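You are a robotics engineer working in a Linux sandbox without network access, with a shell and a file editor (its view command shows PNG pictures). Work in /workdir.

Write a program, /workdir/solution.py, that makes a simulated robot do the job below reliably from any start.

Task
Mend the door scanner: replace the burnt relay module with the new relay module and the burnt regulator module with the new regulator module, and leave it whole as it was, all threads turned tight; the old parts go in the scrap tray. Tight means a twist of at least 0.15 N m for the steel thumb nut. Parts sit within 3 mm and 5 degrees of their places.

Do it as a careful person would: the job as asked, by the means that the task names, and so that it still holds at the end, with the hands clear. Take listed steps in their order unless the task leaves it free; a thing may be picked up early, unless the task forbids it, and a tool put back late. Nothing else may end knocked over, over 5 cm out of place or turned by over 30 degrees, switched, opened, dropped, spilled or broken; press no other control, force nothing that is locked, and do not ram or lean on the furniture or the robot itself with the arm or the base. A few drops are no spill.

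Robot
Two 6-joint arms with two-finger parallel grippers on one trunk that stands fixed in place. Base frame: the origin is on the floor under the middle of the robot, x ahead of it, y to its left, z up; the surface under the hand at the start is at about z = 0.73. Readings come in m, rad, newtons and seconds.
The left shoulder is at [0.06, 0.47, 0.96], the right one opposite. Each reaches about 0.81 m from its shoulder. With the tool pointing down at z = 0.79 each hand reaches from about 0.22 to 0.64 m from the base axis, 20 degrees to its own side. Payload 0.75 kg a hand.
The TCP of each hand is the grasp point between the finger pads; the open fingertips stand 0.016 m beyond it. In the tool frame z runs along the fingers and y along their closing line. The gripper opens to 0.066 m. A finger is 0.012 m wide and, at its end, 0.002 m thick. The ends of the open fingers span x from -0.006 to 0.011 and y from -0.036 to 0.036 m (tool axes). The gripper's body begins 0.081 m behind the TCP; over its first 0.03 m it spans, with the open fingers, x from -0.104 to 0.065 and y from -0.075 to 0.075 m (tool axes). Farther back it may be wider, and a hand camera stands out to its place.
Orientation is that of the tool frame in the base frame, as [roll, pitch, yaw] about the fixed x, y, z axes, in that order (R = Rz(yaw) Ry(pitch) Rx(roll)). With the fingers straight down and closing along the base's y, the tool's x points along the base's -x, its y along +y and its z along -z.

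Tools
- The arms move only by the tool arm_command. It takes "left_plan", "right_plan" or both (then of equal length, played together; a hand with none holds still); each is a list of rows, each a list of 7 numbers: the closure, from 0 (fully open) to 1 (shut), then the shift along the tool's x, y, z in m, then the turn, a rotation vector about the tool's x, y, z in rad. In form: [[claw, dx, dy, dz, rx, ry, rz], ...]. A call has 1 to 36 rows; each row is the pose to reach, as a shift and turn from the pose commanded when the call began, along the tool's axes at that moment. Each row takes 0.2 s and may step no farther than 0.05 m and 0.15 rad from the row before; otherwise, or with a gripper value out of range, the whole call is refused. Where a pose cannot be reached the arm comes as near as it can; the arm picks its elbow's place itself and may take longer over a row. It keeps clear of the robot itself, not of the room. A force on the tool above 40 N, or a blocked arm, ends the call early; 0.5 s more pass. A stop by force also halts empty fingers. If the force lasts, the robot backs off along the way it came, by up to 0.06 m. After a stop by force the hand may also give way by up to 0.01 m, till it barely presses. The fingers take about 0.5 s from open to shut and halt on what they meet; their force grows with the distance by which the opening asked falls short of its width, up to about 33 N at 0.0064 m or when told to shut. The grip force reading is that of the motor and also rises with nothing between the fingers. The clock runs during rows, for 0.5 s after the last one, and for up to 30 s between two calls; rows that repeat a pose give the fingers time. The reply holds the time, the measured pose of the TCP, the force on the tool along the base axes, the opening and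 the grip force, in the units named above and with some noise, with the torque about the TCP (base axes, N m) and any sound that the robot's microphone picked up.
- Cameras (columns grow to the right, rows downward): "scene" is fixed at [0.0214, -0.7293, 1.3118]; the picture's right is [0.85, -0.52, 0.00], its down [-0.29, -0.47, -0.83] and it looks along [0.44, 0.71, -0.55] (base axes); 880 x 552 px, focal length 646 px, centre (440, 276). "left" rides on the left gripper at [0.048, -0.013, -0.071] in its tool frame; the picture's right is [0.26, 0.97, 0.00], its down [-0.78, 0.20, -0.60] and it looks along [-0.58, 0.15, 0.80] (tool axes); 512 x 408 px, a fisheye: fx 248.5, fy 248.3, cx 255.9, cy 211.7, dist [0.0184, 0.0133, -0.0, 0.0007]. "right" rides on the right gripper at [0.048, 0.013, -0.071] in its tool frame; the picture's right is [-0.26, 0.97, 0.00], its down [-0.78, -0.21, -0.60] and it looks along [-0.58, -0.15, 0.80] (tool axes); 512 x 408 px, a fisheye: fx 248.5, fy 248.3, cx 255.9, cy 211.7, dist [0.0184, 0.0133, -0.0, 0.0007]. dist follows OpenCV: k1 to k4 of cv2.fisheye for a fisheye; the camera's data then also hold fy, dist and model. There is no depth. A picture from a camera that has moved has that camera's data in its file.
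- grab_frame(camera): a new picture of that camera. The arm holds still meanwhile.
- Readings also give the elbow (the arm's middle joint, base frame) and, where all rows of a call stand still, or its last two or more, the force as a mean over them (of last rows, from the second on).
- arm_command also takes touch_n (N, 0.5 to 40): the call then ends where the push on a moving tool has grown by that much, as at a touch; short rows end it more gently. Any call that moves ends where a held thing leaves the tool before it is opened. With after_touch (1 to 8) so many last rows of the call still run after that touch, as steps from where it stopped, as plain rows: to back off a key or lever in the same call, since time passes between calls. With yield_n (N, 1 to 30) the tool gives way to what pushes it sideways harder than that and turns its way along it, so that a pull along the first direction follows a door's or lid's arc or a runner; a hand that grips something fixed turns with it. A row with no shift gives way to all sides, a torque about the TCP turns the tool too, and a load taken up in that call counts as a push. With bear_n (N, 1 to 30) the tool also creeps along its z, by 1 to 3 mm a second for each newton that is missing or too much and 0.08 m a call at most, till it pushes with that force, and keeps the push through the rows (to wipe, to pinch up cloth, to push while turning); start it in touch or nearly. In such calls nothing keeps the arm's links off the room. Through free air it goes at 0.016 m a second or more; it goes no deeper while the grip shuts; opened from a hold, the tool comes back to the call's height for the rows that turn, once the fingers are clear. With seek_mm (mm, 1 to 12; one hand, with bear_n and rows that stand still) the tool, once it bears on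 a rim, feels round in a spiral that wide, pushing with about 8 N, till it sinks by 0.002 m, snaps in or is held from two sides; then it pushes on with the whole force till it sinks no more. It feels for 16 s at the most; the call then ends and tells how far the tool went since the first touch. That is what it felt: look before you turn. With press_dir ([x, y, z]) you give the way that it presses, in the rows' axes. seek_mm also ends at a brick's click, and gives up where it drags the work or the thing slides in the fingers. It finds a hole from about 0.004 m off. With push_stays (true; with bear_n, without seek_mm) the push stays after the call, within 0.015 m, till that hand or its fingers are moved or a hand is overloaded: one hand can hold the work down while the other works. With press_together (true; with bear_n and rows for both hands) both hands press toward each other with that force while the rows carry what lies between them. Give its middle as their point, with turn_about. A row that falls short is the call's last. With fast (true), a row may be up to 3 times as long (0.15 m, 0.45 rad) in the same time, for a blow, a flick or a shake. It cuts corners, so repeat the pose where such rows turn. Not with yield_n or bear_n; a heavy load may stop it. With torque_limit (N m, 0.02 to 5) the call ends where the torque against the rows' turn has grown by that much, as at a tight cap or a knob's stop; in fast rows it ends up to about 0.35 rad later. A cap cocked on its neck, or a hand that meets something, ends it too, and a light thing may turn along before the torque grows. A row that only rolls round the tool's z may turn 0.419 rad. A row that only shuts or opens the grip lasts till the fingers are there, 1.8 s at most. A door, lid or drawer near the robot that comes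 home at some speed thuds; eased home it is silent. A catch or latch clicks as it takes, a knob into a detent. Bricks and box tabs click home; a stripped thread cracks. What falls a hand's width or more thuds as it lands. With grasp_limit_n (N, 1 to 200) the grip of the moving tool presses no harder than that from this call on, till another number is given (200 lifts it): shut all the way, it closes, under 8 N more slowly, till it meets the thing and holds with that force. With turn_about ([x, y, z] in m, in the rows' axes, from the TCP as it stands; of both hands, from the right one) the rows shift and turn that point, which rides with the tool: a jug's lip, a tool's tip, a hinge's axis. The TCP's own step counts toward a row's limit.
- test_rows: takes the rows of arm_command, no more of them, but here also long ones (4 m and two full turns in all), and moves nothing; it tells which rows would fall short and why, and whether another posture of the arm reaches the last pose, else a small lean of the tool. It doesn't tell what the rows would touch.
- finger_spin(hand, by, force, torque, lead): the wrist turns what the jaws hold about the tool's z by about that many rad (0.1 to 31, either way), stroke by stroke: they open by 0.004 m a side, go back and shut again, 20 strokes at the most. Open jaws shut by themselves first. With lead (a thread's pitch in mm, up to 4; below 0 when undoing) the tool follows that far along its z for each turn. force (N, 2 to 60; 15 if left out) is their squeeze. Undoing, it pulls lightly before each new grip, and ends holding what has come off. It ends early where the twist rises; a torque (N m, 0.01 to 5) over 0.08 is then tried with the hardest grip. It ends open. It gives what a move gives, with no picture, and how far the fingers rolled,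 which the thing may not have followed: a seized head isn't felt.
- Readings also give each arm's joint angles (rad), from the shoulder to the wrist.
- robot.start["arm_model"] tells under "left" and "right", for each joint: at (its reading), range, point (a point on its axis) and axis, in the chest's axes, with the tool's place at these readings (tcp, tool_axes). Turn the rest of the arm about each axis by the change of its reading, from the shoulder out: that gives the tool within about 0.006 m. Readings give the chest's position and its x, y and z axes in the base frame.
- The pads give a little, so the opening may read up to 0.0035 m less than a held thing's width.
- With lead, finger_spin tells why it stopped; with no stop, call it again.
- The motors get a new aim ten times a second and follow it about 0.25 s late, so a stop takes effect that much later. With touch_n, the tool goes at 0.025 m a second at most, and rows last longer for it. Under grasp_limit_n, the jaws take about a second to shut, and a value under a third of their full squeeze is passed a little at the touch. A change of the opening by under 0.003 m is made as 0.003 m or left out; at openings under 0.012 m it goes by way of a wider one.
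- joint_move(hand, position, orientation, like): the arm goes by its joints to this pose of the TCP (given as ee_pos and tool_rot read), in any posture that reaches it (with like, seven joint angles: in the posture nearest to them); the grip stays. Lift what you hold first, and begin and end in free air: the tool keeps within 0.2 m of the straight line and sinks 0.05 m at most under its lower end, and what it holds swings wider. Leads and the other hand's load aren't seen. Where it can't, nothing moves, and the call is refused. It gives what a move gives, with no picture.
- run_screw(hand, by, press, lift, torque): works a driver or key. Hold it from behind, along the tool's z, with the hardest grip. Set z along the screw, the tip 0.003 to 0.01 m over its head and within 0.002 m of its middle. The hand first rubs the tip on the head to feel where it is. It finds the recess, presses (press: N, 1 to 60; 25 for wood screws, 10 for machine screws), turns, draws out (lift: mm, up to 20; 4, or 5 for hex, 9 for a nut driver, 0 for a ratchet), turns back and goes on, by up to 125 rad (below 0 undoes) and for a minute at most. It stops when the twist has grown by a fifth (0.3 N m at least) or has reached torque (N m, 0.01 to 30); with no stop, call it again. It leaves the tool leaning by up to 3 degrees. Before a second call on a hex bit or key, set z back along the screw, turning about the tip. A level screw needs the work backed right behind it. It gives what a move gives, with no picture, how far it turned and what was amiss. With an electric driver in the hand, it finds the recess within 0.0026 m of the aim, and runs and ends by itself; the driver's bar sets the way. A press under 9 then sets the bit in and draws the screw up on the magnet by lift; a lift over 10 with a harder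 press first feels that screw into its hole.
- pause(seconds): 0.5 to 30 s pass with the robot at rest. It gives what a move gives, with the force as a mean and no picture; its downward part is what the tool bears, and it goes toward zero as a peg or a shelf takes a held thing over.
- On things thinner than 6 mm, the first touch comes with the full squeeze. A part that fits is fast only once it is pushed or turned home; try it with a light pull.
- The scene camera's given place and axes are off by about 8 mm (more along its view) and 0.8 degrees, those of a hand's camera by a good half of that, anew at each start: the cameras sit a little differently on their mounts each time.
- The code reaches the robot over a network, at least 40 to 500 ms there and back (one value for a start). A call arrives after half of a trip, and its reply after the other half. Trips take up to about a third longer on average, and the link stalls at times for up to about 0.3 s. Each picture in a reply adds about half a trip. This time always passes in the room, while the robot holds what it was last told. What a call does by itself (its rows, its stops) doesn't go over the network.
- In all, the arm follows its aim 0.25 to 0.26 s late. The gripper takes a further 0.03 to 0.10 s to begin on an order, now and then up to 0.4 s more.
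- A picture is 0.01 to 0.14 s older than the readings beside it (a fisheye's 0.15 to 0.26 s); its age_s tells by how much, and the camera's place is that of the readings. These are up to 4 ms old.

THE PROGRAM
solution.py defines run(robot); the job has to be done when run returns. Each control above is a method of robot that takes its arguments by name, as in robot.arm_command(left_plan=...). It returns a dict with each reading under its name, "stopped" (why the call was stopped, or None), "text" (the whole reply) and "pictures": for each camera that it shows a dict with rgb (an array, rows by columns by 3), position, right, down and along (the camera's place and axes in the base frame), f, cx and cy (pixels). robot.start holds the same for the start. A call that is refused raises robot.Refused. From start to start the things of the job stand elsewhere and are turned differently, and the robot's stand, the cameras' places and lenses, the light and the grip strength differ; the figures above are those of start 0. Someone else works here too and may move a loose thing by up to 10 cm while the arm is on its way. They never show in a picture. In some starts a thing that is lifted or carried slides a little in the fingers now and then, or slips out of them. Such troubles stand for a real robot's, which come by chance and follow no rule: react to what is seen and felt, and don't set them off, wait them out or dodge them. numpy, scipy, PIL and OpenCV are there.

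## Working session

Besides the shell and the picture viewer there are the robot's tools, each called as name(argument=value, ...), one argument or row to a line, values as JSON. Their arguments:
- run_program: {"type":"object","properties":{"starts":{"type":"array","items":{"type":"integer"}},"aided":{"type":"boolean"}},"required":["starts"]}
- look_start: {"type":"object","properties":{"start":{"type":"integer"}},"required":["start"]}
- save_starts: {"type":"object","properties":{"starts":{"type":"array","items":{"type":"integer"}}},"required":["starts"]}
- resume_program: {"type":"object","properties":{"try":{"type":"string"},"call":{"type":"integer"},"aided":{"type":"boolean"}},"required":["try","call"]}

Start 0 reads:
time_s: 0.0
left_ee_pos: [0.2801, 0.0715, 1.0681]
left_tool_rot: [3.126, -0.007, 3.138]
left_wrist_force: [-0.4, 0.5, 0.1]
left_wrist_torque: [-0.03, 0.0, -0.01]
left_width: 0.066
left_grip_force: 0.0
left_joint angles: [1.066, 0.367, 0.0, 1.04, 0.0, 1.754, 1.061]
left_elbow: [0.1389, 0.327, 1.2189]
right_ee_pos: [0.3913, -0.3173, 1.0351]
right_tool_rot: [-3.135, -0.012, -3.14]
right_wrist_force: [0.2, 0.4, 0.8]
right_wrist_torque: [-0.03, 0.02, 0.02]
right_width: 0.066
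right_grip_force: 0.0
right_joint angles: [0.431, 0.03, 0.0, 1.618, 0.0, 1.508, 0.429]
right_elbow: [0.1221, -0.4409, 1.2579]
chest position: [-0.0001, 0.0001, 0.96]
chest axes: [[1.0, 0.0, 0.0], [0.0, 1.0, 0.0], [0.0, 0.0, 1.0]]
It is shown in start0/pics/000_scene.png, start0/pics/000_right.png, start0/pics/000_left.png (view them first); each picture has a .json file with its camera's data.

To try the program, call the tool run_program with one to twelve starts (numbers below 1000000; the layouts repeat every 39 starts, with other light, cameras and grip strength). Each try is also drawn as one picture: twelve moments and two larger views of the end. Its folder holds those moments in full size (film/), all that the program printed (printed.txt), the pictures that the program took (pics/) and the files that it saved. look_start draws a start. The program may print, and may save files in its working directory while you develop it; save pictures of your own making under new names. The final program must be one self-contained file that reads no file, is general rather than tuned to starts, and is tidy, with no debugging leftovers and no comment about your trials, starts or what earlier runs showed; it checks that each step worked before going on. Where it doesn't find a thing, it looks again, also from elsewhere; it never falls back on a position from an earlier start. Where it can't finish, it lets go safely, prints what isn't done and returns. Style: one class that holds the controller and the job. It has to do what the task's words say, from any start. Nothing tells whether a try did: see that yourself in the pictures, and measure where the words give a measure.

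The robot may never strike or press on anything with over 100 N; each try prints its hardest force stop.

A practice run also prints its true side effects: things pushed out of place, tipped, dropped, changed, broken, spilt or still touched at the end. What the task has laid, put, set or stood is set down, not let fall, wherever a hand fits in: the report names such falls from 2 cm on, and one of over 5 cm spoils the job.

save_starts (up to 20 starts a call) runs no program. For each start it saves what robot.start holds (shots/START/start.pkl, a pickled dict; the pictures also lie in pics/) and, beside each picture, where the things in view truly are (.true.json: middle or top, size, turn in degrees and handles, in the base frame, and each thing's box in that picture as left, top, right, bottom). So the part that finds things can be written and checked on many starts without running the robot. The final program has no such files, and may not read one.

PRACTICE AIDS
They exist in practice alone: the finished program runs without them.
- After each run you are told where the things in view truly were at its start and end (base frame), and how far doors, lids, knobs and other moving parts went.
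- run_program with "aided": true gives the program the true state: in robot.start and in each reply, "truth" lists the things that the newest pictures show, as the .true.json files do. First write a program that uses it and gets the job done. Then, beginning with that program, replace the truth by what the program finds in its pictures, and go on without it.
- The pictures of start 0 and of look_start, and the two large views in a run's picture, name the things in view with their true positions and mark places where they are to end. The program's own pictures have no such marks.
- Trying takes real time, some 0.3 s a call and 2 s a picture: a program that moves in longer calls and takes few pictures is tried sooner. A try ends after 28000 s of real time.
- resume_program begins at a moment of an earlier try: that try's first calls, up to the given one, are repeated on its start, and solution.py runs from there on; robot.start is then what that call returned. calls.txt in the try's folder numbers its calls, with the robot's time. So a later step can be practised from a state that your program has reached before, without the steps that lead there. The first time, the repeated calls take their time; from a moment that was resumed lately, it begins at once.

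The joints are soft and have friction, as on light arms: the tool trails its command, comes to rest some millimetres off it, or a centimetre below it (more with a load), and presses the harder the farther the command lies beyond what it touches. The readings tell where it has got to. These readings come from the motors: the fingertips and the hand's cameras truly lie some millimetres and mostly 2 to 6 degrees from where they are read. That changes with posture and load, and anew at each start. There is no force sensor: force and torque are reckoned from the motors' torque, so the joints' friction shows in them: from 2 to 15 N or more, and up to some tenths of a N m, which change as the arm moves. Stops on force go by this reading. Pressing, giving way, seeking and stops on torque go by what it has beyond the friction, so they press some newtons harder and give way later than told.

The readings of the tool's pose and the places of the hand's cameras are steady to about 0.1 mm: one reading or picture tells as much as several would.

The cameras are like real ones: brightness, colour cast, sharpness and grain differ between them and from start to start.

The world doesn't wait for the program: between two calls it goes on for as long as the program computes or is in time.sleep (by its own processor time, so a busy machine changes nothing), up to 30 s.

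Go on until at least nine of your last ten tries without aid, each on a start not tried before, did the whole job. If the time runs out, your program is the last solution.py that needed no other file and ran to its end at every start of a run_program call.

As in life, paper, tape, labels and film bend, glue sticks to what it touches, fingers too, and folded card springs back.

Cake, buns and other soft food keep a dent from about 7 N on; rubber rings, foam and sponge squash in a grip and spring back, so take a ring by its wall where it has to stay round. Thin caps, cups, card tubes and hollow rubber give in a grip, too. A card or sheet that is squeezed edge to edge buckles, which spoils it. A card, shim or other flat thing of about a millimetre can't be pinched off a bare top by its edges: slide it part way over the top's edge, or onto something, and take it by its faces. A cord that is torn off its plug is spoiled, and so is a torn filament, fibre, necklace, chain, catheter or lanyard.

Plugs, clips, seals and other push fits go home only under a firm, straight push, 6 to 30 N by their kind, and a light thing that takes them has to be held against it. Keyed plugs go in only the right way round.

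```bash
cd /workdir && ls -laR . | head -50 && cat start0/pics/*.json && nproc && free -g && python3 -c "import numpy, scipy, cv2, PIL, sys; print(sys.version, numpy.__version__, scipy.__version__, cv2.__version__, PIL.__version__)"; pip list 2>/dev/null
```

```text
.:
total 16
drwxr-xr-x  4 agent agent 4096 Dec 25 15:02 .
drwxr-xr-x 22 root  root  4096 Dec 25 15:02 ..
drwxr-xr-x  2 agent agent 4096 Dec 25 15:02 pics
drwxr-xr-x  3 agent agent 4096 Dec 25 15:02 start0

./pics:
total 8
drwxr-xr-x 2 agent agent 4096 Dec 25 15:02 .
drwxr-xr-x 4 agent agent 4096 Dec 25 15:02 ..

./start0:
total 12
drwxr-xr-x 3 agent agent 4096 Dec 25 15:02 .
drwxr-xr-x 4 agent agent 4096 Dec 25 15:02 ..
drwxr-xr-x 2 agent agent 4096 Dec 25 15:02 pics

./start0/pics:
total 1212
drwxr-xr-x 2 agent agent   4096 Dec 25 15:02 .
drwxr-xr-x 3 agent agent   4096 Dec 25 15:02 ..
-rw-r--r-- 1 agent agent    269 Jan  1  1970 000_left.json
-rw-r--r-- 1 agent agent 267900 Jan  1  1970 000_left.png
-rw-r--r-- 1 agent agent    274 Jan  1  1970 000_right.json
-rw-r--r-- 1 agent agent 278044 Jan  1  1970 000_right.png
-rw-r--r-- 1 agent agent    198 Jan  1  1970 000_scene.json
-rw-r--r-- 1 agent agent 669827 Jan  1  1970 000_scene.png
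{"position": [0.2332, 0.0582, 1.139], "right": [-0.2525, 0.9674, 0.017], "down": [0.7806, 0.1933, 0.5944], "along": [0.5717, 0.1635, -0.8039], "f": 248.5, "cx": 255.9, "cy": 211.7, "fy": 248.3, "dist": [0.0184, 0.0133, -0.0, 0.0007], "model": "fisheye", "age_s": 0.194}{"position": [0.3436, -0.3051, 1.1065], "right": [0.2528, 0.9674, -0.0092], "down": [0.7834, -0.1991, 0.5889], "along": [0.5679, -0.1561, -0.8082], "f": 248.5, "cx": 255.9, "cy": 211.7, "fy": 248.3, "dist": [0.0184, 0.0133, -0.0, 0.0007], "model": "fisheye", "age_s": 0.177}{"position": [0.0214, -0.7293, 1.3118], "right": [0.8517, -0.524, 0.0], "down": [-0.2886, -0.4692, -0.8346], "along": [0.4373, 0.7109, -0.5509], "f": 646.4, "cx": 440.0, "cy": 276.0, "age_s": 0.038}2
               total        used        free      shared  buff/cache   available
Mem:               3           0           3           0           0           3
Swap:              0           0           0
3.13.15 (main, Aug  5 2026, 12:25:43) [GCC 15.3.0] 2.3.5 1.16.1 4.12.0 12.3.0
```

View /workdir/start0/pics/000_scene.png

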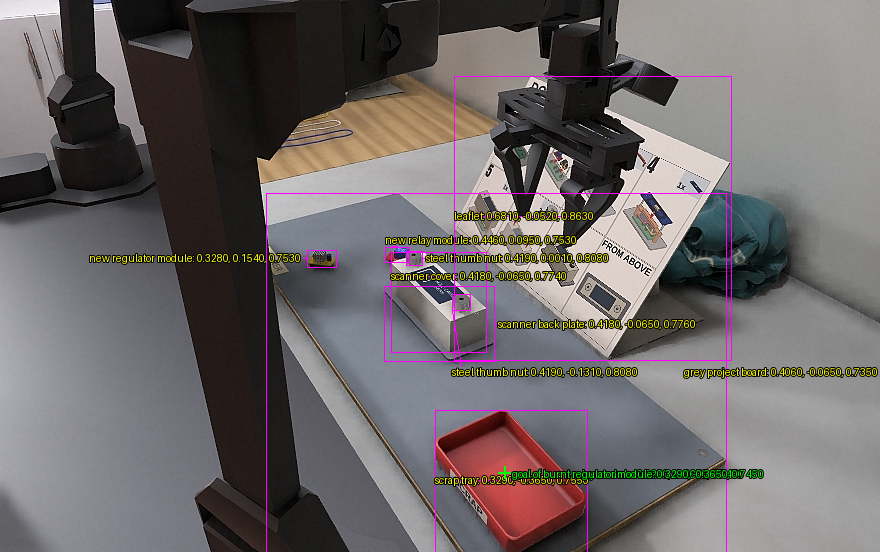

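View /workdir/start0/pics/000_right.png

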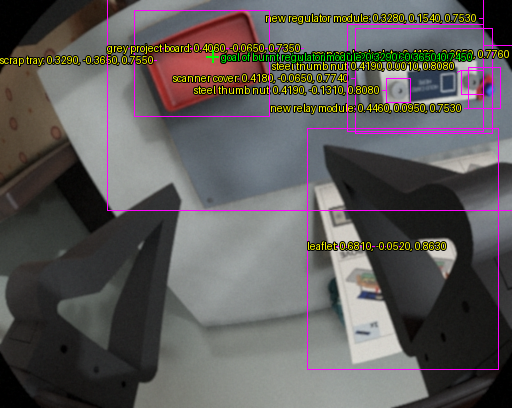

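View /workdir/start0/pics/000_left.png

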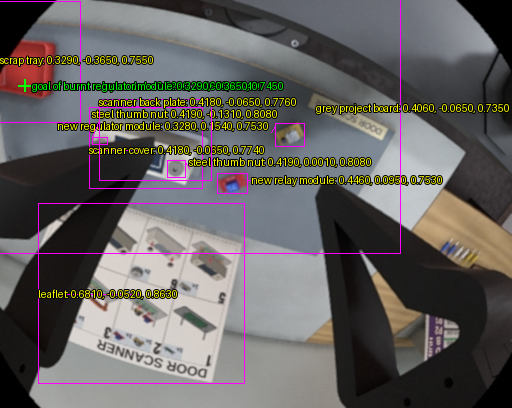

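save_starts(
  starts=[0,1,2,3,4,5,6,7,8,9,10,11,12,13,14,15,16,17,18,19],
)

```text
shots/0: start.pkl, pics/000_scene.true.json, pics/000_right.true.json, pics/000_left.true.json
shots/1: start.pkl, pics/000_scene.true.json, pics/000_right.true.json, pics/000_left.true.json
shots/2: start.pkl, pics/000_scene.true.json, pics/000_right.true.json, pics/000_left.true.json
shots/3: start.pkl, pics/000_scene.true.json, pics/000_right.true.json, pics/000_left.true.json
shots/4: start.pkl, pics/000_scene.true.json, pics/000_right.true.json, pics/000_left.true.json
shots/5: start.pkl, pics/000_scene.true.json, pics/000_right.true.json, pics/000_left.true.json
shots/6: start.pkl, pics/000_scene.true.json, pics/000_right.true.json, pics/000_left.true.json
shots/7: start.pkl, pics/000_scene.true.json, pics/000_right.true.json, pics/000_left.true.json
shots/8: start.pkl, pics/000_scene.true.json, pics/000_right.true.json, pics/000_left.true.json
shots/9: start.pkl, pics/000_scene.true.json, pics/000_right.true.json, pics/000_left.true.json
shots/10: start.pkl, pics/000_scene.true.json, pics/000_right.true.json, pics/000_left.true.json
shots/11: start.pkl, pics/000_scene.true.json, pics/000_right.true.json, pics/000_left.true.json
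shots/12: start.pkl, pics/000_scene.true.json, pics/000_right.true.json, pics/000_left.true.json
shots/13: start.pkl, pics/000_scene.true.json, pics/000_right.true.json, pics/000_left.true.json
shots/14: start.pkl, pics/000_scene.true.json, pics/000_right.true.json, pics/000_left.true.json
shots/15: start.pkl, pics/000_scene.true.json, pics/000_right.true.json, pics/000_left.true.json
shots/16: start.pkl, pics/000_scene.true.json, pics/000_right.true.json, pics/000_left.true.json
shots/17: start.pkl, pics/000_scene.true.json, pics/000_right.true.json, pics/000_left.true.json
shots/18: start.pkl, pics/000_scene.true.json, pics/000_right.true.json, pics/000_left.true.json
shots/19: start.pkl, pics/000_scene.true.json, pics/000_right.true.json, pics/000_left.true.json
```

look_start(
  start=1,
)

```text
time_s: 0.0
left_ee_pos: [0.2744, 0.0903, 1.0712]
left_tool_rot: [3.129, -0.009, 3.14]
left_wrist_force: [0.2, -0.9, 0.1]
left_wrist_torque: [-0.02, -0.02, 0.03]
left_width: 0.0659
left_grip_force: 0.0
left_joint angles: [1.056, 0.286, 0.0, 1.15, 0.002, 1.721, 1.052]
left_elbow: [0.1299, 0.347, 1.2311]
right_ee_pos: [0.3293, -0.2579, 1.0783]
right_tool_rot: [-3.131, -0.009, -3.14]
right_wrist_force: [-0.2, -0.6, 0.2]
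right_wrist_torque: [0.05, 0.04, 0.0]
right_width: 0.0659
right_grip_force: 0.0
right_joint angles: [0.668, -0.045, 0.0, 1.564, -0.002, 1.637, 0.665]
right_elbow: [0.0961, -0.4421, 1.2619]
chest position: [0.0, -0.0001, 0.9601]
chest axes: [[1.0, 0.0004, 0.0], [-0.0004, 1.0, 0.0], [0.0, 0.0, 1.0]]
pictures: runs/002_start1/pics/000_scene.png, runs/002_start1/pics/000_right.png, runs/002_start1/pics/000_left.png
```

```bash
cd /workdir && ls -R shots/0 runs; cat shots/0/pics/000_scene.true.json; echo; python3 -c "
import pickle
d=pickle.load(open('shots/0/start.pkl','rb'))
for k,v in d.items():
    if k=='pictures':
        for c,p in v.items(): print(c,{a:(b if a!='rgb' else b.shape) for a,b in p.items()})
    else: print(k,repr(v))
"
```

```text
runs:
002_start1

runs/002_start1:
pics

runs/002_start1/pics:
000_left.json
000_left.png
000_right.json
000_right.png
000_scene.json
000_scene.png

shots/0:
pics
start.pkl

shots/0/pics:
000_left.json
000_left.png
000_left.true.json
000_right.json
000_right.png
000_right.true.json
000_scene.json
000_scene.png
000_scene.true.json
{"time_s": 0.0, "things": [{"name": "scanner cover", "centre": [0.418, -0.065, 0.774], "size": [0.17, 0.058, 0.054], "yaw": -90.0, "tilt": 0, "foot_top_z": [0.747, 0.801], "box": [391, 252, 486, 352]}, {"name": "new relay module", "centre": [0.446, 0.095, 0.753], "size": [0.048, 0.026, 0.024], "yaw": -51.0, "tilt": 0, "foot_top_z": [0.741, 0.765], "box": [385, 247, 409, 262]}, {"name": "new regulator module", "centre": [0.328, 0.154, 0.753], "size": [0.042, 0.024, 0.024], "yaw": -42.0, "tilt": 0, "foot_top_z": [0.741, 0.765], "box": [307, 250, 336, 267]}, {"name": "steel thumb nut", "centre": [0.419, 0.001, 0.808], "size": [0.023, 0.022, 0.014], "yaw": -90.0, "tilt": 0, "foot_top_z": [0.801, 0.815], "box":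 [406, 251, 422, 265]}, {"name": "steel thumb nut", "centre": [0.419, -0.131, 0.808], "size": [0.023, 0.022, 0.014], "yaw": -90.0, "tilt": 0, "foot_top_z": [0.801, 0.815], "box": [452, 294, 470, 310]}, {"name": "door scrap", "top": [0.329, -0.365, 0.745], "size": [0.144, 0.094], "yaw": -90.0}, {"name": "scrap tray", "centre": [0.329, -0.365, 0.755], "size": [0.15, 0.1, 0.028], "yaw": -90.0, "tilt": 0, "foot_top_z": [0.741, 0.769], "box": [435, 410, 587, 552]}, {"name": "scanner back plate", "centre": [0.418, -0.065, 0.776], "size": [0.196, 0.076, 0.071], "yaw": -90.0, "tilt": 0, "foot_top_z": [0.741, 0.812], "box": [384, 286, 494, 361]}, {"name": "grey project board", "centre": [0.406, -0.065, 0.735], "size": [0.8, 0.325, 0.011], "yaw": -90.0, "tilt": 0, "foot_top_z": [0.73, 0.741], "box": [266, 193, 726, 552]}, {"name": "leaflet", "centre": [0.681, -0.052, 0.863], "size": [0.42, 0.193, 0.265], "yaw": -92.0, "tilt": 0, "foot_top_z": [0.73, 0.995], "box": [454, 76, 731, 360]}]}
stopped None
text 'time_s: 0.0\nleft_ee_pos: [0.2801, 0.0715, 1.0681]\nleft_tool_rot: [3.126, -0.007, 3.138]\nleft_wrist_force: [-0.4, 0.5, 0.1]\nleft_wrist_torque: [-0.03, 0.0, -0.01]\nleft_width: 0.066\nleft_grip_force: 0.0\nleft_joint angles: [1.066, 0.367, 0.0, 1.04, 0.0, 1.754, 1.061]\nleft_elbow: [0.1389, 0.327, 1.2189]\nright_ee_pos: [0.3913, -0.3173, 1.0351]\nright_tool_rot: [-3.135, -0.012, -3.14]\nright_wrist_force: [0.2, 0.4, 0.8]\nright_wrist_torque: [-0.03, 0.02, 0.02]\nright_width: 0.066\nright_grip_force: 0.0\nright_joint angles: [0.431, 0.03, 0.0, 1.618, 0.0, 1.508, 0.429]\nright_elbow: [0.1221, -0.4409, 1.2579]\nchest position: [-0.0001, 0.0001, 0.96]\nchest axes: [[1.0, 0.0, 0.0], [0.0, 1.0, 0.0], [0.0, 0.0, 1.0]]'
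time_s 0.0
left_ee_pos [0.2801, 0.0715, 1.0681]
left_tool_rot [3.126, -0.007, 3.138]
left_wrist_force [-0.4, 0.5, 0.1]
left_wrist_torque [-0.03, 0.0, -0.01]
left_width 0.066
left_grip_force 0.0
left_joint angles [1.066, 0.367, 0.0, 1.04, 0.0, 1.754, 1.061]
left_elbow [0.1389, 0.327, 1.2189]
right_ee_pos [0.3913, -0.3173, 1.0351]
right_tool_rot [-3.135, -0.012, -3.14]
right_wrist_force [0.2, 0.4, 0.8]
right_wrist_torque [-0.03, 0.02, 0.02]
right_width 0.066
right_grip_force 0.0
right_joint angles [0.431, 0.03, 0.0, 1.618, 0.0, 1.508, 0.429]
right_elbow [0.1221, -0.4409, 1.2579]
chest position [-0.0001, 0.0001, 0.96]
chest axes [[1.0, 0.0, 0.0], [0.0, 1.0, 0.0], [0.0, 0.0, 1.0]]
scene {'position': array([ 0.0214, -0.7293,  1.3118]), 'right': array([ 0.8517, -0.524 ,  0.    ]), 'down': array([-0.2886, -0.4692, -0.8346]), 'along': array([ 0.4373,  0.7109, -0.5509]), 'f': 646.4, 'cx': 440.0, 'cy': 276.0, 'age_s': 0.038, 'rgb': (552, 880, 3)}
right {'position': array([ 0.3436, -0.3051,  1.1065]), 'right': array([ 0.2528,  0.9674, -0.0092]), 'down': array([ 0.7834, -0.1991,  0.5889]), 'along': array([ 0.5679, -0.1561, -0.8082]), 'f': 248.5, 'cx': 255.9, 'cy': 211.7, 'fy': 248.3, 'dist': array([ 0.0184,  0.0133, -0.    ,  0.0007]), 'model': 'fisheye', 'age_s': 0.177, 'rgb': (408, 512, 3)}
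left {'position': array([0.2332, 0.0582, 1.139 ]), 'right': array([-0.2525,  0.9674,  0.017 ]), 'down': array([0.7806, 0.1933, 0.5944]), 'along': array([ 0.5717,  0.1635, -0.8039]), 'f': 248.5, 'cx': 255.9, 'cy': 211.7, 'fy': 248.3, 'dist': array([ 0.0184,  0.0133, -0.    ,  0.0007]), 'model': 'fisheye', 'age_s': 0.194, 'rgb': (408, 512, 3)}
arm_model {'left': {'at': [1.06675, 0.36582, 0.0, 1.04039, -0.00017, 1.75336, 1.06168], 'range': [[-3.05433, 3.05433], [-1.81514, 1.22173], [0.0, 0.0], [0.03491, 3.10669], [-3.05433, 3.05433], [-1.8326, 2.19911], [-3.05433, 3.05433]], 'point': [[0.06, 0.47, -0.0481], [0.06, 0.47, 0.0], [0.06, 0.47, 0.0], [0.1387, 0.3273, 0.2588], [0.234, 0.1546, 0.2916], [0.2816, 0.0682, 0.308], [0.2807, 0.0699, 0.2033]], 'axis': [[0.0, 0.0, -1.0], [0.8756, 0.483, 0.0], [0.0, 0.0, 0.0], [0.8756, 0.483, 0.0], [-0.4765, 0.8638, -0.1638], [0.8756, 0.483, 0.0002], [0.0086, -0.0159, 0.9998]], 'slides': [False, False, False, False, False, False, False], 'tcp': [0.28, 0.0714, 0.1083], 'tool_axes': [[-1.0, 0.0042, 0.0078], [0.0043, 0.9999, 0.0159], [-0.0078, 0.0159, -0.9998]]}, 'right': {'at': [0.43162, 0.03019, 0.0, 1.61844, 0.0, 1.50796, 0.42848], 'range': [[-3.05433, 3.05433], [-1.81514, 1.22173], [0.0, 0.0], [0.03491, 3.10669], [-3.05433, 3.05433], [-1.8326, 2.19911], [-3.05433, 3.05433]], 'point': [[0.06, -0.47, -0.048], [0.06, -0.47, 0.0], [0.06, -0.47, 0.0], [0.1223, -0.4413, 0.2981], [0.3034, -0.3579, 0.2825], [0.3939, -0.3162, 0.2747], [0.3925, -0.3168, 0.17]], 'axis': [[0.0, 0.0, 1.0], [-0.4184, 0.9083, 0.0], [0.0, 0.0, 0.0], [-0.4184, 0.9083, 0.0], [0.9055, 0.4171, -0.0778], [-0.4184, 0.9083, -0.0001], [-0.0136, -0.0063, -0.9999]], 'slides': [False, False, False, False, False, False, False], 'tcp': [0.3913, -0.3174, 0.075], 'tool_axes': [[-0.9999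, -0.0023, 0.0128], [-0.0024, 1.0, -0.0063], [-0.0128, -0.0063, -0.9999]]}}
```

View /workdir/runs/002_start1/pics/000_scene.png

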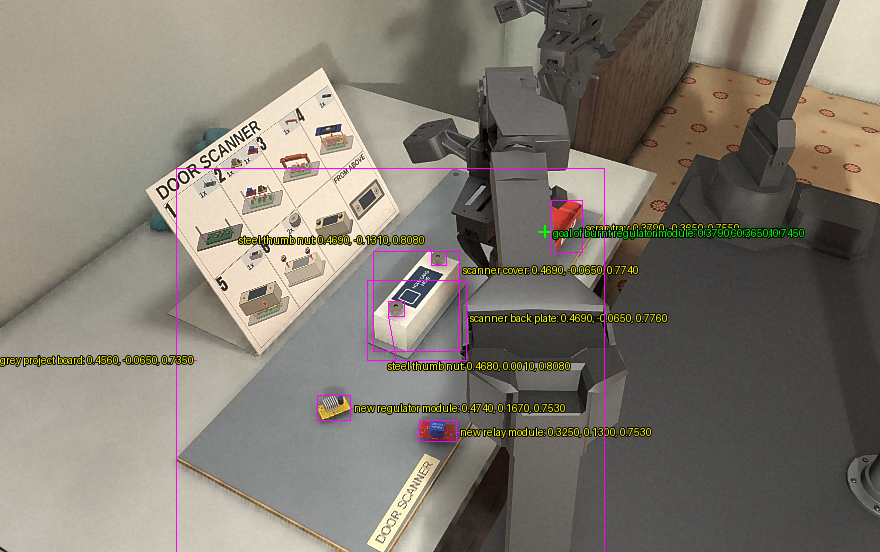

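save_starts(
  starts=[20,21,22,23,24,25,26,27,28,29,30,31,32,33,34,35,36,37,38],
)

```text
shots/20: start.pkl, pics/000_scene.true.json, pics/000_right.true.json, pics/000_left.true.json
shots/21: start.pkl, pics/000_scene.true.json, pics/000_right.true.json, pics/000_left.true.json
shots/22: start.pkl, pics/000_scene.true.json, pics/000_right.true.json, pics/000_left.true.json
shots/23: start.pkl, pics/000_scene.true.json, pics/000_right.true.json, pics/000_left.true.json
shots/24: start.pkl, pics/000_scene.true.json, pics/000_right.true.json, pics/000_left.true.json
shots/25: start.pkl, pics/000_scene.true.json, pics/000_right.true.json, pics/000_left.true.json
shots/26: start.pkl, pics/000_scene.true.json, pics/000_right.true.json, pics/000_left.true.json
shots/27: start.pkl, pics/000_scene.true.json, pics/000_right.true.json, pics/000_left.true.json
shots/28: start.pkl, pics/000_scene.true.json, pics/000_right.true.json, pics/000_left.true.json
shots/29: start.pkl, pics/000_scene.true.json, pics/000_right.true.json, pics/000_left.true.json
shots/30: start.pkl, pics/000_scene.true.json, pics/000_right.true.json, pics/000_left.true.json
shots/31: start.pkl, pics/000_scene.true.json, pics/000_right.true.json, pics/000_left.true.json
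shots/32: start.pkl, pics/000_scene.true.json, pics/000_right.true.json, pics/000_left.true.json
shots/33: start.pkl, pics/000_scene.true.json, pics/000_right.true.json, pics/000_left.true.json
shots/34: start.pkl, pics/000_scene.true.json, pics/000_right.true.json, pics/000_left.true.json
shots/35: start.pkl, pics/000_scene.true.json, pics/000_right.true.json, pics/000_left.true.json
shots/36: start.pkl, pics/000_scene.true.json, pics/000_right.true.json, pics/000_left.true.json
shots/37: start.pkl, pics/000_scene.true.json, pics/000_right.true.json, pics/000_left.true.json
shots/38: start.pkl, pics/000_scene.true.json, pics/000_right.true.json, pics/000_left.true.json
```

```bash
cd /workdir && mkdir -p tools view && cat > tools/summ.py <<'E'
import json,pickle,glob,numpy as np
for s in range(39):
    try: d=pickle.load(open(f'shots/{s}/start.pkl','rb'))
    except: continue
    th={}
    for c in ['scene','left','right']:
        for t in json.load(open(f'shots/{s}/pics/000_{c}.true.json'))['things']:
            if 'centre' in t: th[(t['name'],tuple(t['centre']))]=t
    print(s,'cam',d['pictures']['scene']['position'],'L',d['left_ee_pos'],'R',d['right_ee_pos'], d['chest position'])
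    print('    ',' | '.join(f"{k[0].replace('scanner ','').replace('module','').replace('steel thumb ','').replace('grey project ','')} {t['centre']} {t['yaw']:.0f}" for k,t in sorted(th.items())))
E
python3 tools/summ.py
```

```text
0 cam [ 0.0214 -0.7293  1.3118] L [0.2801, 0.0715, 1.0681] R [0.3913, -0.3173, 1.0351] [-0.0001, 0.0001, 0.96]
     board [0.406, -0.065, 0.735] -90 | leaflet [0.681, -0.052, 0.863] -92 | new regulator  [0.328, 0.154, 0.753] -42 | new relay  [0.446, 0.095, 0.753] -51 | back plate [0.418, -0.065, 0.776] -90 | cover [0.418, -0.065, 0.774] -90 | scrap tray [0.329, -0.365, 0.755] -90 | nut [0.419, -0.131, 0.808] -90 | nut [0.419, 0.001, 0.808] -90
1 cam [0.0131 0.6984 1.6206] L [0.2744, 0.0903, 1.0712] R [0.3293, -0.2579, 1.0783] [0.0, -0.0001, 0.9601]
     board [0.456, -0.065, 0.735] -90 | new regulator  [0.474, 0.167, 0.753] -123 | new relay  [0.325, 0.13, 0.753] 20 | back plate [0.469, -0.065, 0.776] -90 | cover [0.469, -0.065, 0.774] -90 | scrap tray [0.379, -0.365, 0.755] -90 | nut [0.468, 0.001, 0.808] -90 | nut [0.469, -0.131, 0.808] -90
2 cam [ 0.0282 -0.4707  1.6045] L [0.3517, 0.0148, 0.9992] R [0.4695, -0.3332, 0.9966] [0.0, -0.0, 0.96]
     board [0.406, -0.115, 0.735] -90 | leaflet [0.682, -0.102, 0.863] -91 | new regulator  [0.341, 0.181, 0.753] 126 | new relay  [0.392, 0.037, 0.753] 49 | back plate [0.418, -0.115, 0.776] -90 | cover [0.418, -0.115, 0.774] -90 | scrap tray [0.329, -0.415, 0.755] -90 | nut [0.418, -0.181, 0.808] -90 | nut [0.418, -0.049, 0.808] -90
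3 cam [-0.0759 -0.9705  1.5196] L [0.3257, 0.1362, 1.0062] R [0.3274, -0.131, 1.0261] [0.0002, 0.0001, 0.96]
     board [0.406, -0.015, 0.735] -90 | leaflet [0.676, -0.015, 0.863] -90 | new regulator  [0.27, 0.307, 0.753] -100 | new relay  [0.419, 0.154, 0.753] 164 | back plate [0.418, -0.015, 0.776] -90 | cover [0.418, -0.015, 0.774] -90 | scrap tray [0.329, -0.315, 0.755] -90 | nut [0.418, -0.081, 0.808] -90 | nut [0.418, 0.051, 0.808] -90
4 cam [ 0.2728 -0.4234  1.5877] L [0.3138, 0.1629, 1.0603] R [0.276, -0.0847, 1.0709] [-0.0001, -0.0001, 0.9601]
     board [0.506, 0.085, 0.735] -90 | new regulator  [0.384, 0.42, 0.753] -19 | new relay  [0.358, 0.172, 0.753] -166 | back plate [0.518, 0.085, 0.776] -90 | cover [0.518, 0.085, 0.774] -90 | scrap tray [0.429, -0.215, 0.755] -90 | nut [0.518, 0.019, 0.808] -90 | nut [0.518, 0.151, 0.808] -90
5 cam [ 0.093  -0.0872  1.6746] L [0.3685, 0.1951, 1.0152] R [0.3258, -0.134, 1.0258] [0.0002, 0.0001, 0.9599]
     board [0.406, 0.035, 0.735] -90 | leaflet [0.676, 0.035, 0.863] -90 | new regulator  [0.442, 0.264, 0.753] -52 | new relay  [0.348, 0.215, 0.753] -127 | back plate [0.418, 0.035, 0.776] -90 | cover [0.418, 0.035, 0.774] -90 | scrap tray [0.329, -0.265, 0.755] -90 | nut [0.419, -0.031, 0.808] -90 | nut [0.419, 0.101, 0.808] -90
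6 cam [0.1196 0.8506 1.6017] L [0.3187, 0.1527, 1.051] R [0.3928, -0.1373, 0.9606] [-0.0002, 0.0002, 0.96]
     board [0.456, 0.035, 0.735] -90 | leaflet [0.734, -0.038, 0.863] -90 | new regulator  [0.31, 0.238, 0.753] -49 | new relay  [0.466, 0.191, 0.753] 155 | back plate [0.468, 0.035, 0.776] -90 | cover [0.468, 0.035, 0.774] -90 | scrap tray [0.379, -0.265, 0.755] -90 | nut [0.468, 0.101, 0.808] -90 | nut [0.469, -0.031, 0.808] -90
7 cam [-0.1822 -0.9748  1.5003] L [0.3489, 0.0475, 0.9965] R [0.3686, -0.3053, 1.0032] [0.0001, -0.0, 0.96]
     board [0.456, -0.115, 0.735] -90 | leaflet [0.736, -0.117, 0.863] -90 | new regulator  [0.384, 0.198, 0.753] 136 | new relay  [0.432, 0.072, 0.753] -132 | back plate [0.469, -0.115, 0.776] -90 | cover [0.469, -0.115, 0.774] -90 | scrap tray [0.379, -0.415, 0.755] -90 | nut [0.469, -0.181, 0.808] -90 | nut [0.469, -0.049, 0.808] -90
8 cam [ 0.1174 -0.1158  1.6963] L [0.3583, 0.215, 1.0639] R [0.27, -0.1017, 1.0595] [0.0, 0.0002, 0.9599]
     board [0.456, 0.035, 0.735] -90 | new regulator  [0.363, 0.35, 0.753] 128 | new relay  [0.401, 0.176, 0.753] -148 | back plate [0.468, 0.035, 0.776] -90 | cover [0.468, 0.035, 0.774] -90 | scrap tray [0.379, -0.265, 0.755] -90 | nut [0.468, -0.031, 0.808] -90 | nut [0.468, 0.101, 0.808] -90
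9 cam [0.0586 0.6311 1.3798] L [0.3113, 0.1684, 1.0682] R [0.3304, -0.1225, 0.9931] [0.0001, 0.0001, 0.9601]
     board [0.456, 0.035, 0.735] -90 | new regulator  [0.328, 0.349, 0.753] -108 | new relay  [0.361, 0.226, 0.753] -101 | back plate [0.468, 0.035, 0.776] -90 | cover [0.468, 0.035, 0.774] -90 | scrap tray [0.379, -0.265, 0.755] -90 | nut [0.468, -0.031, 0.808] -90 | nut [0.468, 0.101, 0.808] -90
10 cam [-0.1139  0.8504  1.5271] L [0.3292, 0.1271, 1.0411] R [0.3232, -0.1418, 1.0531] [-0.0, 0.0001, 0.9598]
     board [0.456, 0.035, 0.735] -90 | new regulator  [0.332, 0.304, 0.753] 107 | new relay  [0.311, 0.102, 0.753] 43 | back plate [0.468, 0.035, 0.776] -90 | cover [0.468, 0.035, 0.774] -90 | scrap tray [0.379, -0.265, 0.755] -90 | nut [0.468, -0.031, 0.808] -90 | nut [0.468, 0.101, 0.808] -90
11 cam [0.1867 0.7773 1.0734] L [0.3345, 0.1121, 0.9887] R [0.3304, -0.1229, 1.0065] [0.0001, 0.0002, 0.96]
     board [0.406, -0.015, 0.735] -90 | leaflet [0.68, -0.093, 0.863] -90 | new regulator  [0.375, 0.315, 0.753] -175 | new relay  [0.418, 0.171, 0.753] 101 | back plate [0.418, -0.015, 0.776] -90 | cover [0.418, -0.015, 0.774] -90 | scrap tray [0.329, -0.315, 0.755] -90 | nut [0.419, -0.081, 0.808] -90 | nut [0.419, 0.051, 0.808] -90
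12 cam [ 0.1178 -0.0893  1.6919] L [0.3403, 0.0925, 1.0294] R [0.3795, -0.2584, 0.987] [-0.0001, 0.0, 0.96]
     board [0.406, -0.065, 0.735] -90 | leaflet [0.683, -0.066, 0.863] -90 | new regulator  [0.362, 0.181, 0.753] -107 | new relay  [0.264, 0.11, 0.753] -97 | back plate [0.418, -0.065, 0.776] -90 | cover [0.418, -0.065, 0.774] -90 | scrap tray [0.329, -0.365, 0.755] -90 | nut [0.418, -0.131, 0.808] -90 | nut [0.418, 0.001, 0.808] -90
13 cam [ 0.075  -0.7319  1.776 ] L [0.3871, 0.1538, 0.9618] R [0.3344, -0.1114, 1.0401] [0.0001, -0.0, 0.9601]
     board [0.456, 0.035, 0.735] -90 | leaflet [0.733, 0.048, 0.863] -88 | new regulator  [0.375, 0.337, 0.753] 112 | new relay  [0.302, 0.186, 0.753] 91 | back plate [0.468, 0.035, 0.776] -90 | cover [0.468, 0.035, 0.774] -90 | scrap tray [0.379, -0.265, 0.755] -90 | nut [0.468, -0.031, 0.808] -90 | nut [0.468, 0.101, 0.808] -90
14 cam [0.2568 0.6892 1.367 ] L [0.3722, 0.1877, 1.0073] R [0.3244, -0.1382, 0.9901] [-0.0, -0.0003, 0.9601]
     board [0.456, 0.035, 0.735] -90 | leaflet [0.728, 0.042, 0.863] -90 | new regulator  [0.294, 0.31, 0.748] 170 | new relay  [0.306, 0.126, 0.753] 67 | back plate [0.468, 0.035, 0.776] -90 | cover [0.468, 0.035, 0.774] -90 | scrap tray [0.379, -0.265, 0.755] -90 | nut [0.468, -0.031, 0.808] -90 | nut [0.468, 0.101, 0.808] -90
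15 cam [0.1223 0.5751 1.4037] L [0.2617, 0.1232, 1.0829] R [0.3923, -0.1405, 0.9615] [0.0001, 0.0001, 0.96]
     board [0.406, 0.035, 0.735] -90 | leaflet [0.686, 0.075, 0.863] -90 | new regulator  [0.29, 0.267, 0.753] 25 | new relay  [0.318, 0.171, 0.753] -76 | back plate [0.418, 0.035, 0.776] -90 | cover [0.418, 0.035, 0.774] -90 | scrap tray [0.329, -0.265, 0.755] -90 | nut [0.418, -0.031, 0.808] -90 | nut [0.418, 0.101, 0.808] -90
16 cam [0.074  0.1996 2.048 ] L [0.3183, 0.152, 1.0239] R [0.3367, -0.1028, 0.9942] [0.0001, -0.0001, 0.9599]
     board [0.456, 0.035, 0.735] -90 | leaflet [0.726, 0.035, 0.863] -90 | new regulator  [0.381, 0.35, 0.753] -139 | new relay  [0.306, 0.194, 0.751] 166 | back plate [0.468, 0.035, 0.776] -90 | cover [0.468, 0.035, 0.774] -90 | scrap tray [0.379, -0.265, 0.755] -90 | nut [0.468, -0.031, 0.808] -90 | nut [0.468, 0.101, 0.808] -90
17 cam [0.0468 0.6747 1.2344] L [0.3644, 0.2029, 0.9994] R [0.332, -0.1186, 1.0304] [0.0002, -0.0003, 0.9601]
     board [0.456, 0.035, 0.735] -90 | leaflet [0.73, 0.06, 0.863] -90 | new regulator  [0.31, 0.309, 0.753] 107 | new relay  [0.463, 0.173, 0.753] -71 | back plate [0.468, 0.035, 0.776] -90 | cover [0.468, 0.035, 0.774] -90 | scrap tray [0.379, -0.265, 0.755] -90 | nut [0.468, -0.031, 0.808] -90 | nut [0.468, 0.101, 0.808] -90
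18 cam [-0.0147  0.0254  1.9937] L [0.3718, 0.1904, 1.0299] R [0.3378, -0.098, 1.0183] [0.0001, 0.0, 0.96]
     board [0.456, 0.035, 0.735] -90 | leaflet [0.726, 0.035, 0.863] -90 | new regulator  [0.425, 0.275, 0.753] 81 | new relay  [0.278, 0.16, 0.743] 76 | back plate [0.468, 0.035, 0.776] -90 | cover [0.468, 0.035, 0.774] -90 | scrap tray [0.379, -0.265, 0.755] -90 | nut [0.469, -0.031, 0.808] -90 | nut [0.469, 0.101, 0.808] -90
19 cam [0.1295 0.6227 1.3327] L [0.2592, 0.1292, 1.0902] R [0.3245, -0.1387, 1.05] [0.0, 0.0001, 0.96]
     board [0.456, 0.035, 0.735] -90 | new regulator  [0.408, 0.291, 0.753] -22 | new relay  [0.33, 0.134, 0.753] 102 | back plate [0.468, 0.035, 0.776] -90 | cover [0.468, 0.035, 0.774] -90 | scrap tray [0.379, -0.265, 0.755] -90 | nut [0.468, -0.031, 0.808] -90 | nut [0.468, 0.101, 0.808] -90
20 cam [-0.1224  0.3478  1.3791] L [0.3495, 0.0393, 1.0006] R [0.4518, -0.3156, 1.0139] [-0.0001, 0.0001, 0.9601]
     board [0.406, -0.115, 0.735] -90 | leaflet [0.684, -0.121, 0.863] -91 | new regulator  [0.34, 0.186, 0.753] 37 | new relay  [0.384, 0.044, 0.753] -52 | back plate [0.418, -0.115, 0.776] -90 | cover [0.418, -0.115, 0.774] -90 | scrap tray [0.329, -0.415, 0.755] -90 | nut [0.418, -0.181, 0.808] -90 | nut [0.418, -0.049, 0.808] -90
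21 cam [-0.1556  0.4841  1.3609] L [0.3272, 0.1333, 1.0355] R [0.3294, -0.1252, 1.0342] [0.0, -0.0, 0.9601]
     board [0.406, -0.015, 0.735] -90 | leaflet [0.682, -0.022, 0.863] -90 | new regulator  [0.343, 0.327, 0.753] 137 | new relay  [0.35, 0.069, 0.753] -92 | back plate [0.418, -0.015, 0.776] -90 | cover [0.418, -0.015, 0.774] -90 | scrap tray [0.329, -0.315, 0.755] -90 | nut [0.418, -0.081, 0.808] -90 | nut [0.418, 0.051, 0.808] -90
22 cam [ 0.2441 -0.1265  1.712 ] L [0.3747, 0.1836, 0.9903] R [0.3332, -0.1151, 1.0076] [0.0001, 0.0001, 0.9601]
     board [0.456, 0.035, 0.735] -90 | leaflet [0.726, 0.035, 0.863] -90 | new regulator  [0.431, 0.297, 0.753] -151 | new relay  [0.49, 0.224, 0.753] 87 | back plate [0.468, 0.035, 0.776] -90 | cover [0.468, 0.035, 0.774] -90 | scrap tray [0.379, -0.265, 0.755] -90 | nut [0.469, -0.031, 0.808] -90 | nut [0.469, 0.101, 0.808] -90
23 cam [ 0.2163 -0.7661  1.3548] L [0.3425, 0.0818, 1.0029] R [0.3569, -0.2165, 1.0146] [0.0002, -0.0, 0.96]
     board [0.456, -0.065, 0.735] -90 | leaflet [0.737, -0.065, 0.863] -90 | new regulator  [0.439, 0.139, 0.753] -171 | new relay  [0.554, 0.024, 0.753] -155 | back plate [0.468, -0.065, 0.776] -90 | cover [0.468, -0.065, 0.774] -90 | scrap tray [0.379, -0.365, 0.755] -90 | nut [0.469, -0.131, 0.808] -90 | nut [0.469, 0.001, 0.808] -90
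24 cam [ 0.1903 -0.6307  1.4994] L [0.3306, 0.1246, 1.0323] R [0.3245, -0.1387, 1.0466] [0.0, 0.0003, 0.96]
     board [0.406, -0.015, 0.735] -90 | leaflet [0.681, -0.039, 0.863] -89 | new regulator  [0.268, 0.28, 0.753] 52 | new relay  [0.445, 0.158, 0.753] 125 | back plate [0.418, -0.015, 0.776] -90 | cover [0.418, -0.015, 0.774] -90 | scrap tray [0.329, -0.315, 0.755] -90 | nut [0.418, -0.081, 0.808] -90 | nut [0.418, 0.051, 0.808] -90
25 cam [-0.0287  0.7859  1.6577] L [0.3197, 0.1507, 1.0521] R [0.3253, -0.1362, 0.9912] [-0.0001, -0.0002, 0.96]
     board [0.406, -0.015, 0.735] -90 | leaflet [0.676, -0.015, 0.863] -90 | new regulator  [0.393, 0.276, 0.753] 32 | new relay  [0.291, 0.178, 0.753] 41 | back plate [0.418, -0.015, 0.776] -90 | cover [0.418, -0.015, 0.774] -90 | scrap tray [0.329, -0.315, 0.755] -90 | nut [0.418, -0.081, 0.808] -90 | nut [0.418, 0.051, 0.808] -90
26 cam [ 0.2063 -0.4753  1.5231] L [0.3656, 0.2018, 0.9853] R [0.2855, -0.0403, 1.0549] [-0.0001, -0.0, 0.9598]
     board [0.456, 0.085, 0.735] -90 | leaflet [0.733, 0.07, 0.863] -90 | new regulator  [0.383, 0.383, 0.753] 73 | new relay  [0.299, 0.269, 0.753] 101 | back plate [0.468, 0.085, 0.776] -90 | cover [0.468, 0.085, 0.774] -90 | scrap tray [0.379, -0.215, 0.755] -90 | nut [0.468, 0.019, 0.808] -90 | nut [0.468, 0.151, 0.808] -90
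27 cam [ 0.1657 -0.1762  1.7021] L [0.3637, 0.2054, 1.0531] R [0.32, -0.147, 1.0145] [0.0001, 0.0001, 0.96]
     board [0.456, 0.035, 0.735] -90 | new regulator  [0.368, 0.356, 0.753] 117 | new relay  [0.446, 0.225, 0.753] 28 | back plate [0.468, 0.035, 0.776] -90 | cover [0.468, 0.035, 0.774] -90 | scrap tray [0.379, -0.265, 0.755] -90 | nut [0.468, -0.031, 0.808] -90 | nut [0.468, 0.101, 0.808] -90
28 cam [ 0.1609 -0.7953  1.3064] L [0.3482, 0.0498, 0.9605] R [0.3878, -0.2447, 1.0345] [0.0001, -0.0, 0.9599]
     board [0.406, -0.065, 0.735] -90 | leaflet [0.685, -0.081, 0.863] -91 | new regulator  [0.36, 0.156, 0.753] 105 | new relay  [0.342, 0.042, 0.753] 171 | back plate [0.418, -0.065, 0.776] -90 | cover [0.418, -0.065, 0.774] -90 | scrap tray [0.329, -0.365, 0.755] -90 | nut [0.418, -0.131, 0.808] -90 | nut [0.418, 0.001, 0.808] -90
29 cam [-0.0975  0.7082  1.7633] L [0.2665, 0.113, 1.0737] R [0.329, -0.1275, 1.0491] [-0.0, -0.0001, 0.9599]
     board [0.456, 0.035, 0.735] -90 | new regulator  [0.302, 0.348, 0.753] -114 | new relay  [0.494, 0.217, 0.753] 42 | back plate [0.468, 0.035, 0.776] -90 | cover [0.468, 0.035, 0.774] -90 | scrap tray [0.379, -0.265, 0.755] -90 | nut [0.468, 0.101, 0.808] -90 | nut [0.469, -0.031, 0.808] -90
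30 cam [ 0.1267 -0.6957  1.3994] L [0.3405, 0.0918, 1.0009] R [0.3606, -0.21, 1.049] [0.0, 0.0002, 0.9598]
     board [0.456, -0.065, 0.735] -90 | new regulator  [0.432, 0.145, 0.753] -109 | new relay  [0.337, 0.125, 0.753] 65 | back plate [0.469, -0.065, 0.776] -90 | cover [0.469, -0.065, 0.774] -90 | scrap tray [0.379, -0.365, 0.755] -90 | nut [0.468, 0.001, 0.808] -90 | nut [0.469, -0.131, 0.808] -90
31 cam [ 0.1568 -0.1026  1.6926] L [0.3511, 0.0227, 0.9598] R [0.3342, -0.2928, 1.0058] [0.0002, 0.0001, 0.9602]
     board [0.406, -0.115, 0.735] -90 | leaflet [0.676, -0.115, 0.863] -90 | new regulator  [0.408, 0.11, 0.753] -52 | new relay  [0.267, 0.012, 0.753] 111 | back plate [0.418, -0.115, 0.776] -90 | cover [0.418, -0.115, 0.774] -90 | scrap tray [0.329, -0.415, 0.755] -90 | nut [0.418, -0.181, 0.808] -90 | nut [0.418, -0.049, 0.808] -90
32 cam [0.1621 0.5807 1.3698] L [0.329, 0.1278, 1.0032] R [0.3294, -0.1254, 1.0471] [-0.0001, 0.0001, 0.9599]
     board [0.456, 0.035, 0.735] -90 | new regulator  [0.431, 0.261, 0.753] 154 | new relay  [0.303, 0.198, 0.753] -108 | back plate [0.468, 0.035, 0.776] -90 | cover [0.468, 0.035, 0.774] -90 | scrap tray [0.379, -0.265, 0.755] -90 | nut [0.468, -0.031, 0.808] -90 | nut [0.468, 0.101, 0.808] -90
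33 cam [ 0.0531 -0.8476  1.7257] L [0.3404, 0.0912, 0.9876] R [0.2689, -0.105, 1.0684] [0.0002, -0.0001, 0.96]
     board [0.406, -0.015, 0.735] -90 | leaflet [0.678, -0.01, 0.863] -90 | new regulator  [0.398, 0.288, 0.753] 180 | new relay  [0.36, 0.161, 0.753] -160 | back plate [0.418, -0.015, 0.776] -90 | cover [0.418, -0.015, 0.774] -90 | scrap tray [0.329, -0.315, 0.755] -90 | nut [0.418, -0.081, 0.808] -90 | nut [0.418, 0.051, 0.808] -90
34 cam [ 0.2068 -0.0619  1.7037] L [0.3101, 0.1703, 1.0642] R [0.3396, -0.0942, 1.0289] [-0.0002, 0.0001, 0.96]
     board [0.456, 0.035, 0.735] -90 | new regulator  [0.445, 0.284, 0.753] 143 | new relay  [0.332, 0.159, 0.753] -153 | back plate [0.468, 0.035, 0.776] -90 | cover [0.468, 0.035, 0.774] -90 | scrap tray [0.379, -0.265, 0.755] -90 | nut [0.468, -0.031, 0.808] -90 | nut [0.468, 0.101, 0.808] -90
35 cam [0.2633 0.6151 1.5175] L [0.3679, 0.1975, 1.0383] R [0.346, -0.0687, 1.0191] [0.0002, 0.0001, 0.96]
     board [0.506, 0.085, 0.735] -90 | new regulator  [0.379, 0.381, 0.753] 117 | new relay  [0.401, 0.283, 0.753] -73 | back plate [0.518, 0.085, 0.776] -90 | cover [0.518, 0.085, 0.774] -90 | scrap tray [0.429, -0.215, 0.755] -90 | nut [0.518, 0.019, 0.808] -90 | nut [0.518, 0.151, 0.808] -90
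36 cam [ 0.0966 -0.7534  1.3445] L [0.2794, 0.0735, 1.0793] R [0.3498, -0.2277, 1.013] [-0.0001, 0.0, 0.9599]
     board [0.406, -0.065, 0.735] -90 | leaflet [0.681, -0.077, 0.863] -90 | new regulator  [0.376, 0.252, 0.753] 79 | new relay  [0.332, 0.018, 0.753] 13 | back plate [0.419, -0.065, 0.776] -90 | cover [0.419, -0.065, 0.774] -90 | scrap tray [0.329, -0.365, 0.755] -90 | nut [0.418, 0.001, 0.808] -90 | nut [0.419, -0.131, 0.808] -90
37 cam [ 0.1609 -0.0139  1.7296] L [0.3374, 0.1024, 1.0266] R [0.322, -0.1445, 1.0188] [-0.0, 0.0, 0.9598]
     board [0.406, -0.015, 0.735] -90 | leaflet [0.683, -0.013, 0.863] -92 | new regulator  [0.297, 0.284, 0.753] 172 | new relay  [0.393, 0.115, 0.753] 166 | back plate [0.418, -0.015, 0.776] -90 | cover [0.418, -0.015, 0.774] -90 | scrap tray [0.329, -0.315, 0.755] -90 | nut [0.418, -0.081, 0.808] -90 | nut [0.418, 0.051, 0.808] -90
38 cam [-0.0089  0.6649  1.2269] L [0.3218, 0.1453, 1.0569] R [0.3664, -0.1995, 1.0419] [-0.0001, 0.0001, 0.96]
     board [0.406, -0.015, 0.735] -90 | leaflet [0.676, -0.015, 0.863] -90 | new regulator  [0.316, 0.314, 0.753] -92 | new relay  [0.35, 0.161, 0.753] -113 | back plate [0.419, -0.015, 0.776] -90 | cover [0.419, -0.015, 0.774] -90 | scrap tray [0.329, -0.315, 0.755] -90 | nut [0.418, 0.051, 0.808] -90 | nut [0.419, -0.081, 0.808] -90
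```

```bash
cd /workdir && cat > tools/mont.py <<'E'
import sys,cv2,numpy as np
def montage(files,cols,w,out,labels=None):
    ims=[]
    for i,f in enumerate(files):
        im=cv2.imread(f) if isinstance(f,str) else f
        h=int(im.shape[0]*w/im.shape[1]); im=cv2.resize(im,(w,h),interpolation=cv2.INTER_AREA if w<im.shape[1] else cv2.INTER_CUBIC)
        lab=labels[i] if labels else (f if isinstance(f,str) else str(i))
        cv2.putText(im,lab[-32:],(3,14),0,0.45,(0,255,255),1)
        ims.append(im)
    H=max(i.shape[0] for i in ims)
    ims=[np.pad(i,((0,H-i.shape[0]),(0,0),(0,0))) for i in ims]
    while len(ims)%cols: ims.append(np.zeros_like(ims[0]))
    cv2.imwrite(out,np.vstack([np.hstack(ims[i:i+cols]) for i in range(0,len(ims),cols)]))
if __name__=='__main__':
    montage(sys.argv[4:],int(sys.argv[2]),int(sys.argv[3]),sys.argv[1])
E
python3 tools/mont.py view/m1.png 3 640 $(for s in 2 3 4 5 6 11 14 16 18; do echo shots/$s/pics/000_scene.png; done)
python3 - <<'E'
import cv2
im=cv2.imread('/workdir/shots/1/pics/000_scene.png')[60:370,130:420]
cv2.imwrite('/workdir/view/l1.png',cv2.resize(im,None,fx=4,fy=4,interpolation=cv2.INTER_CUBIC))
E
```

```text
(no output)
```

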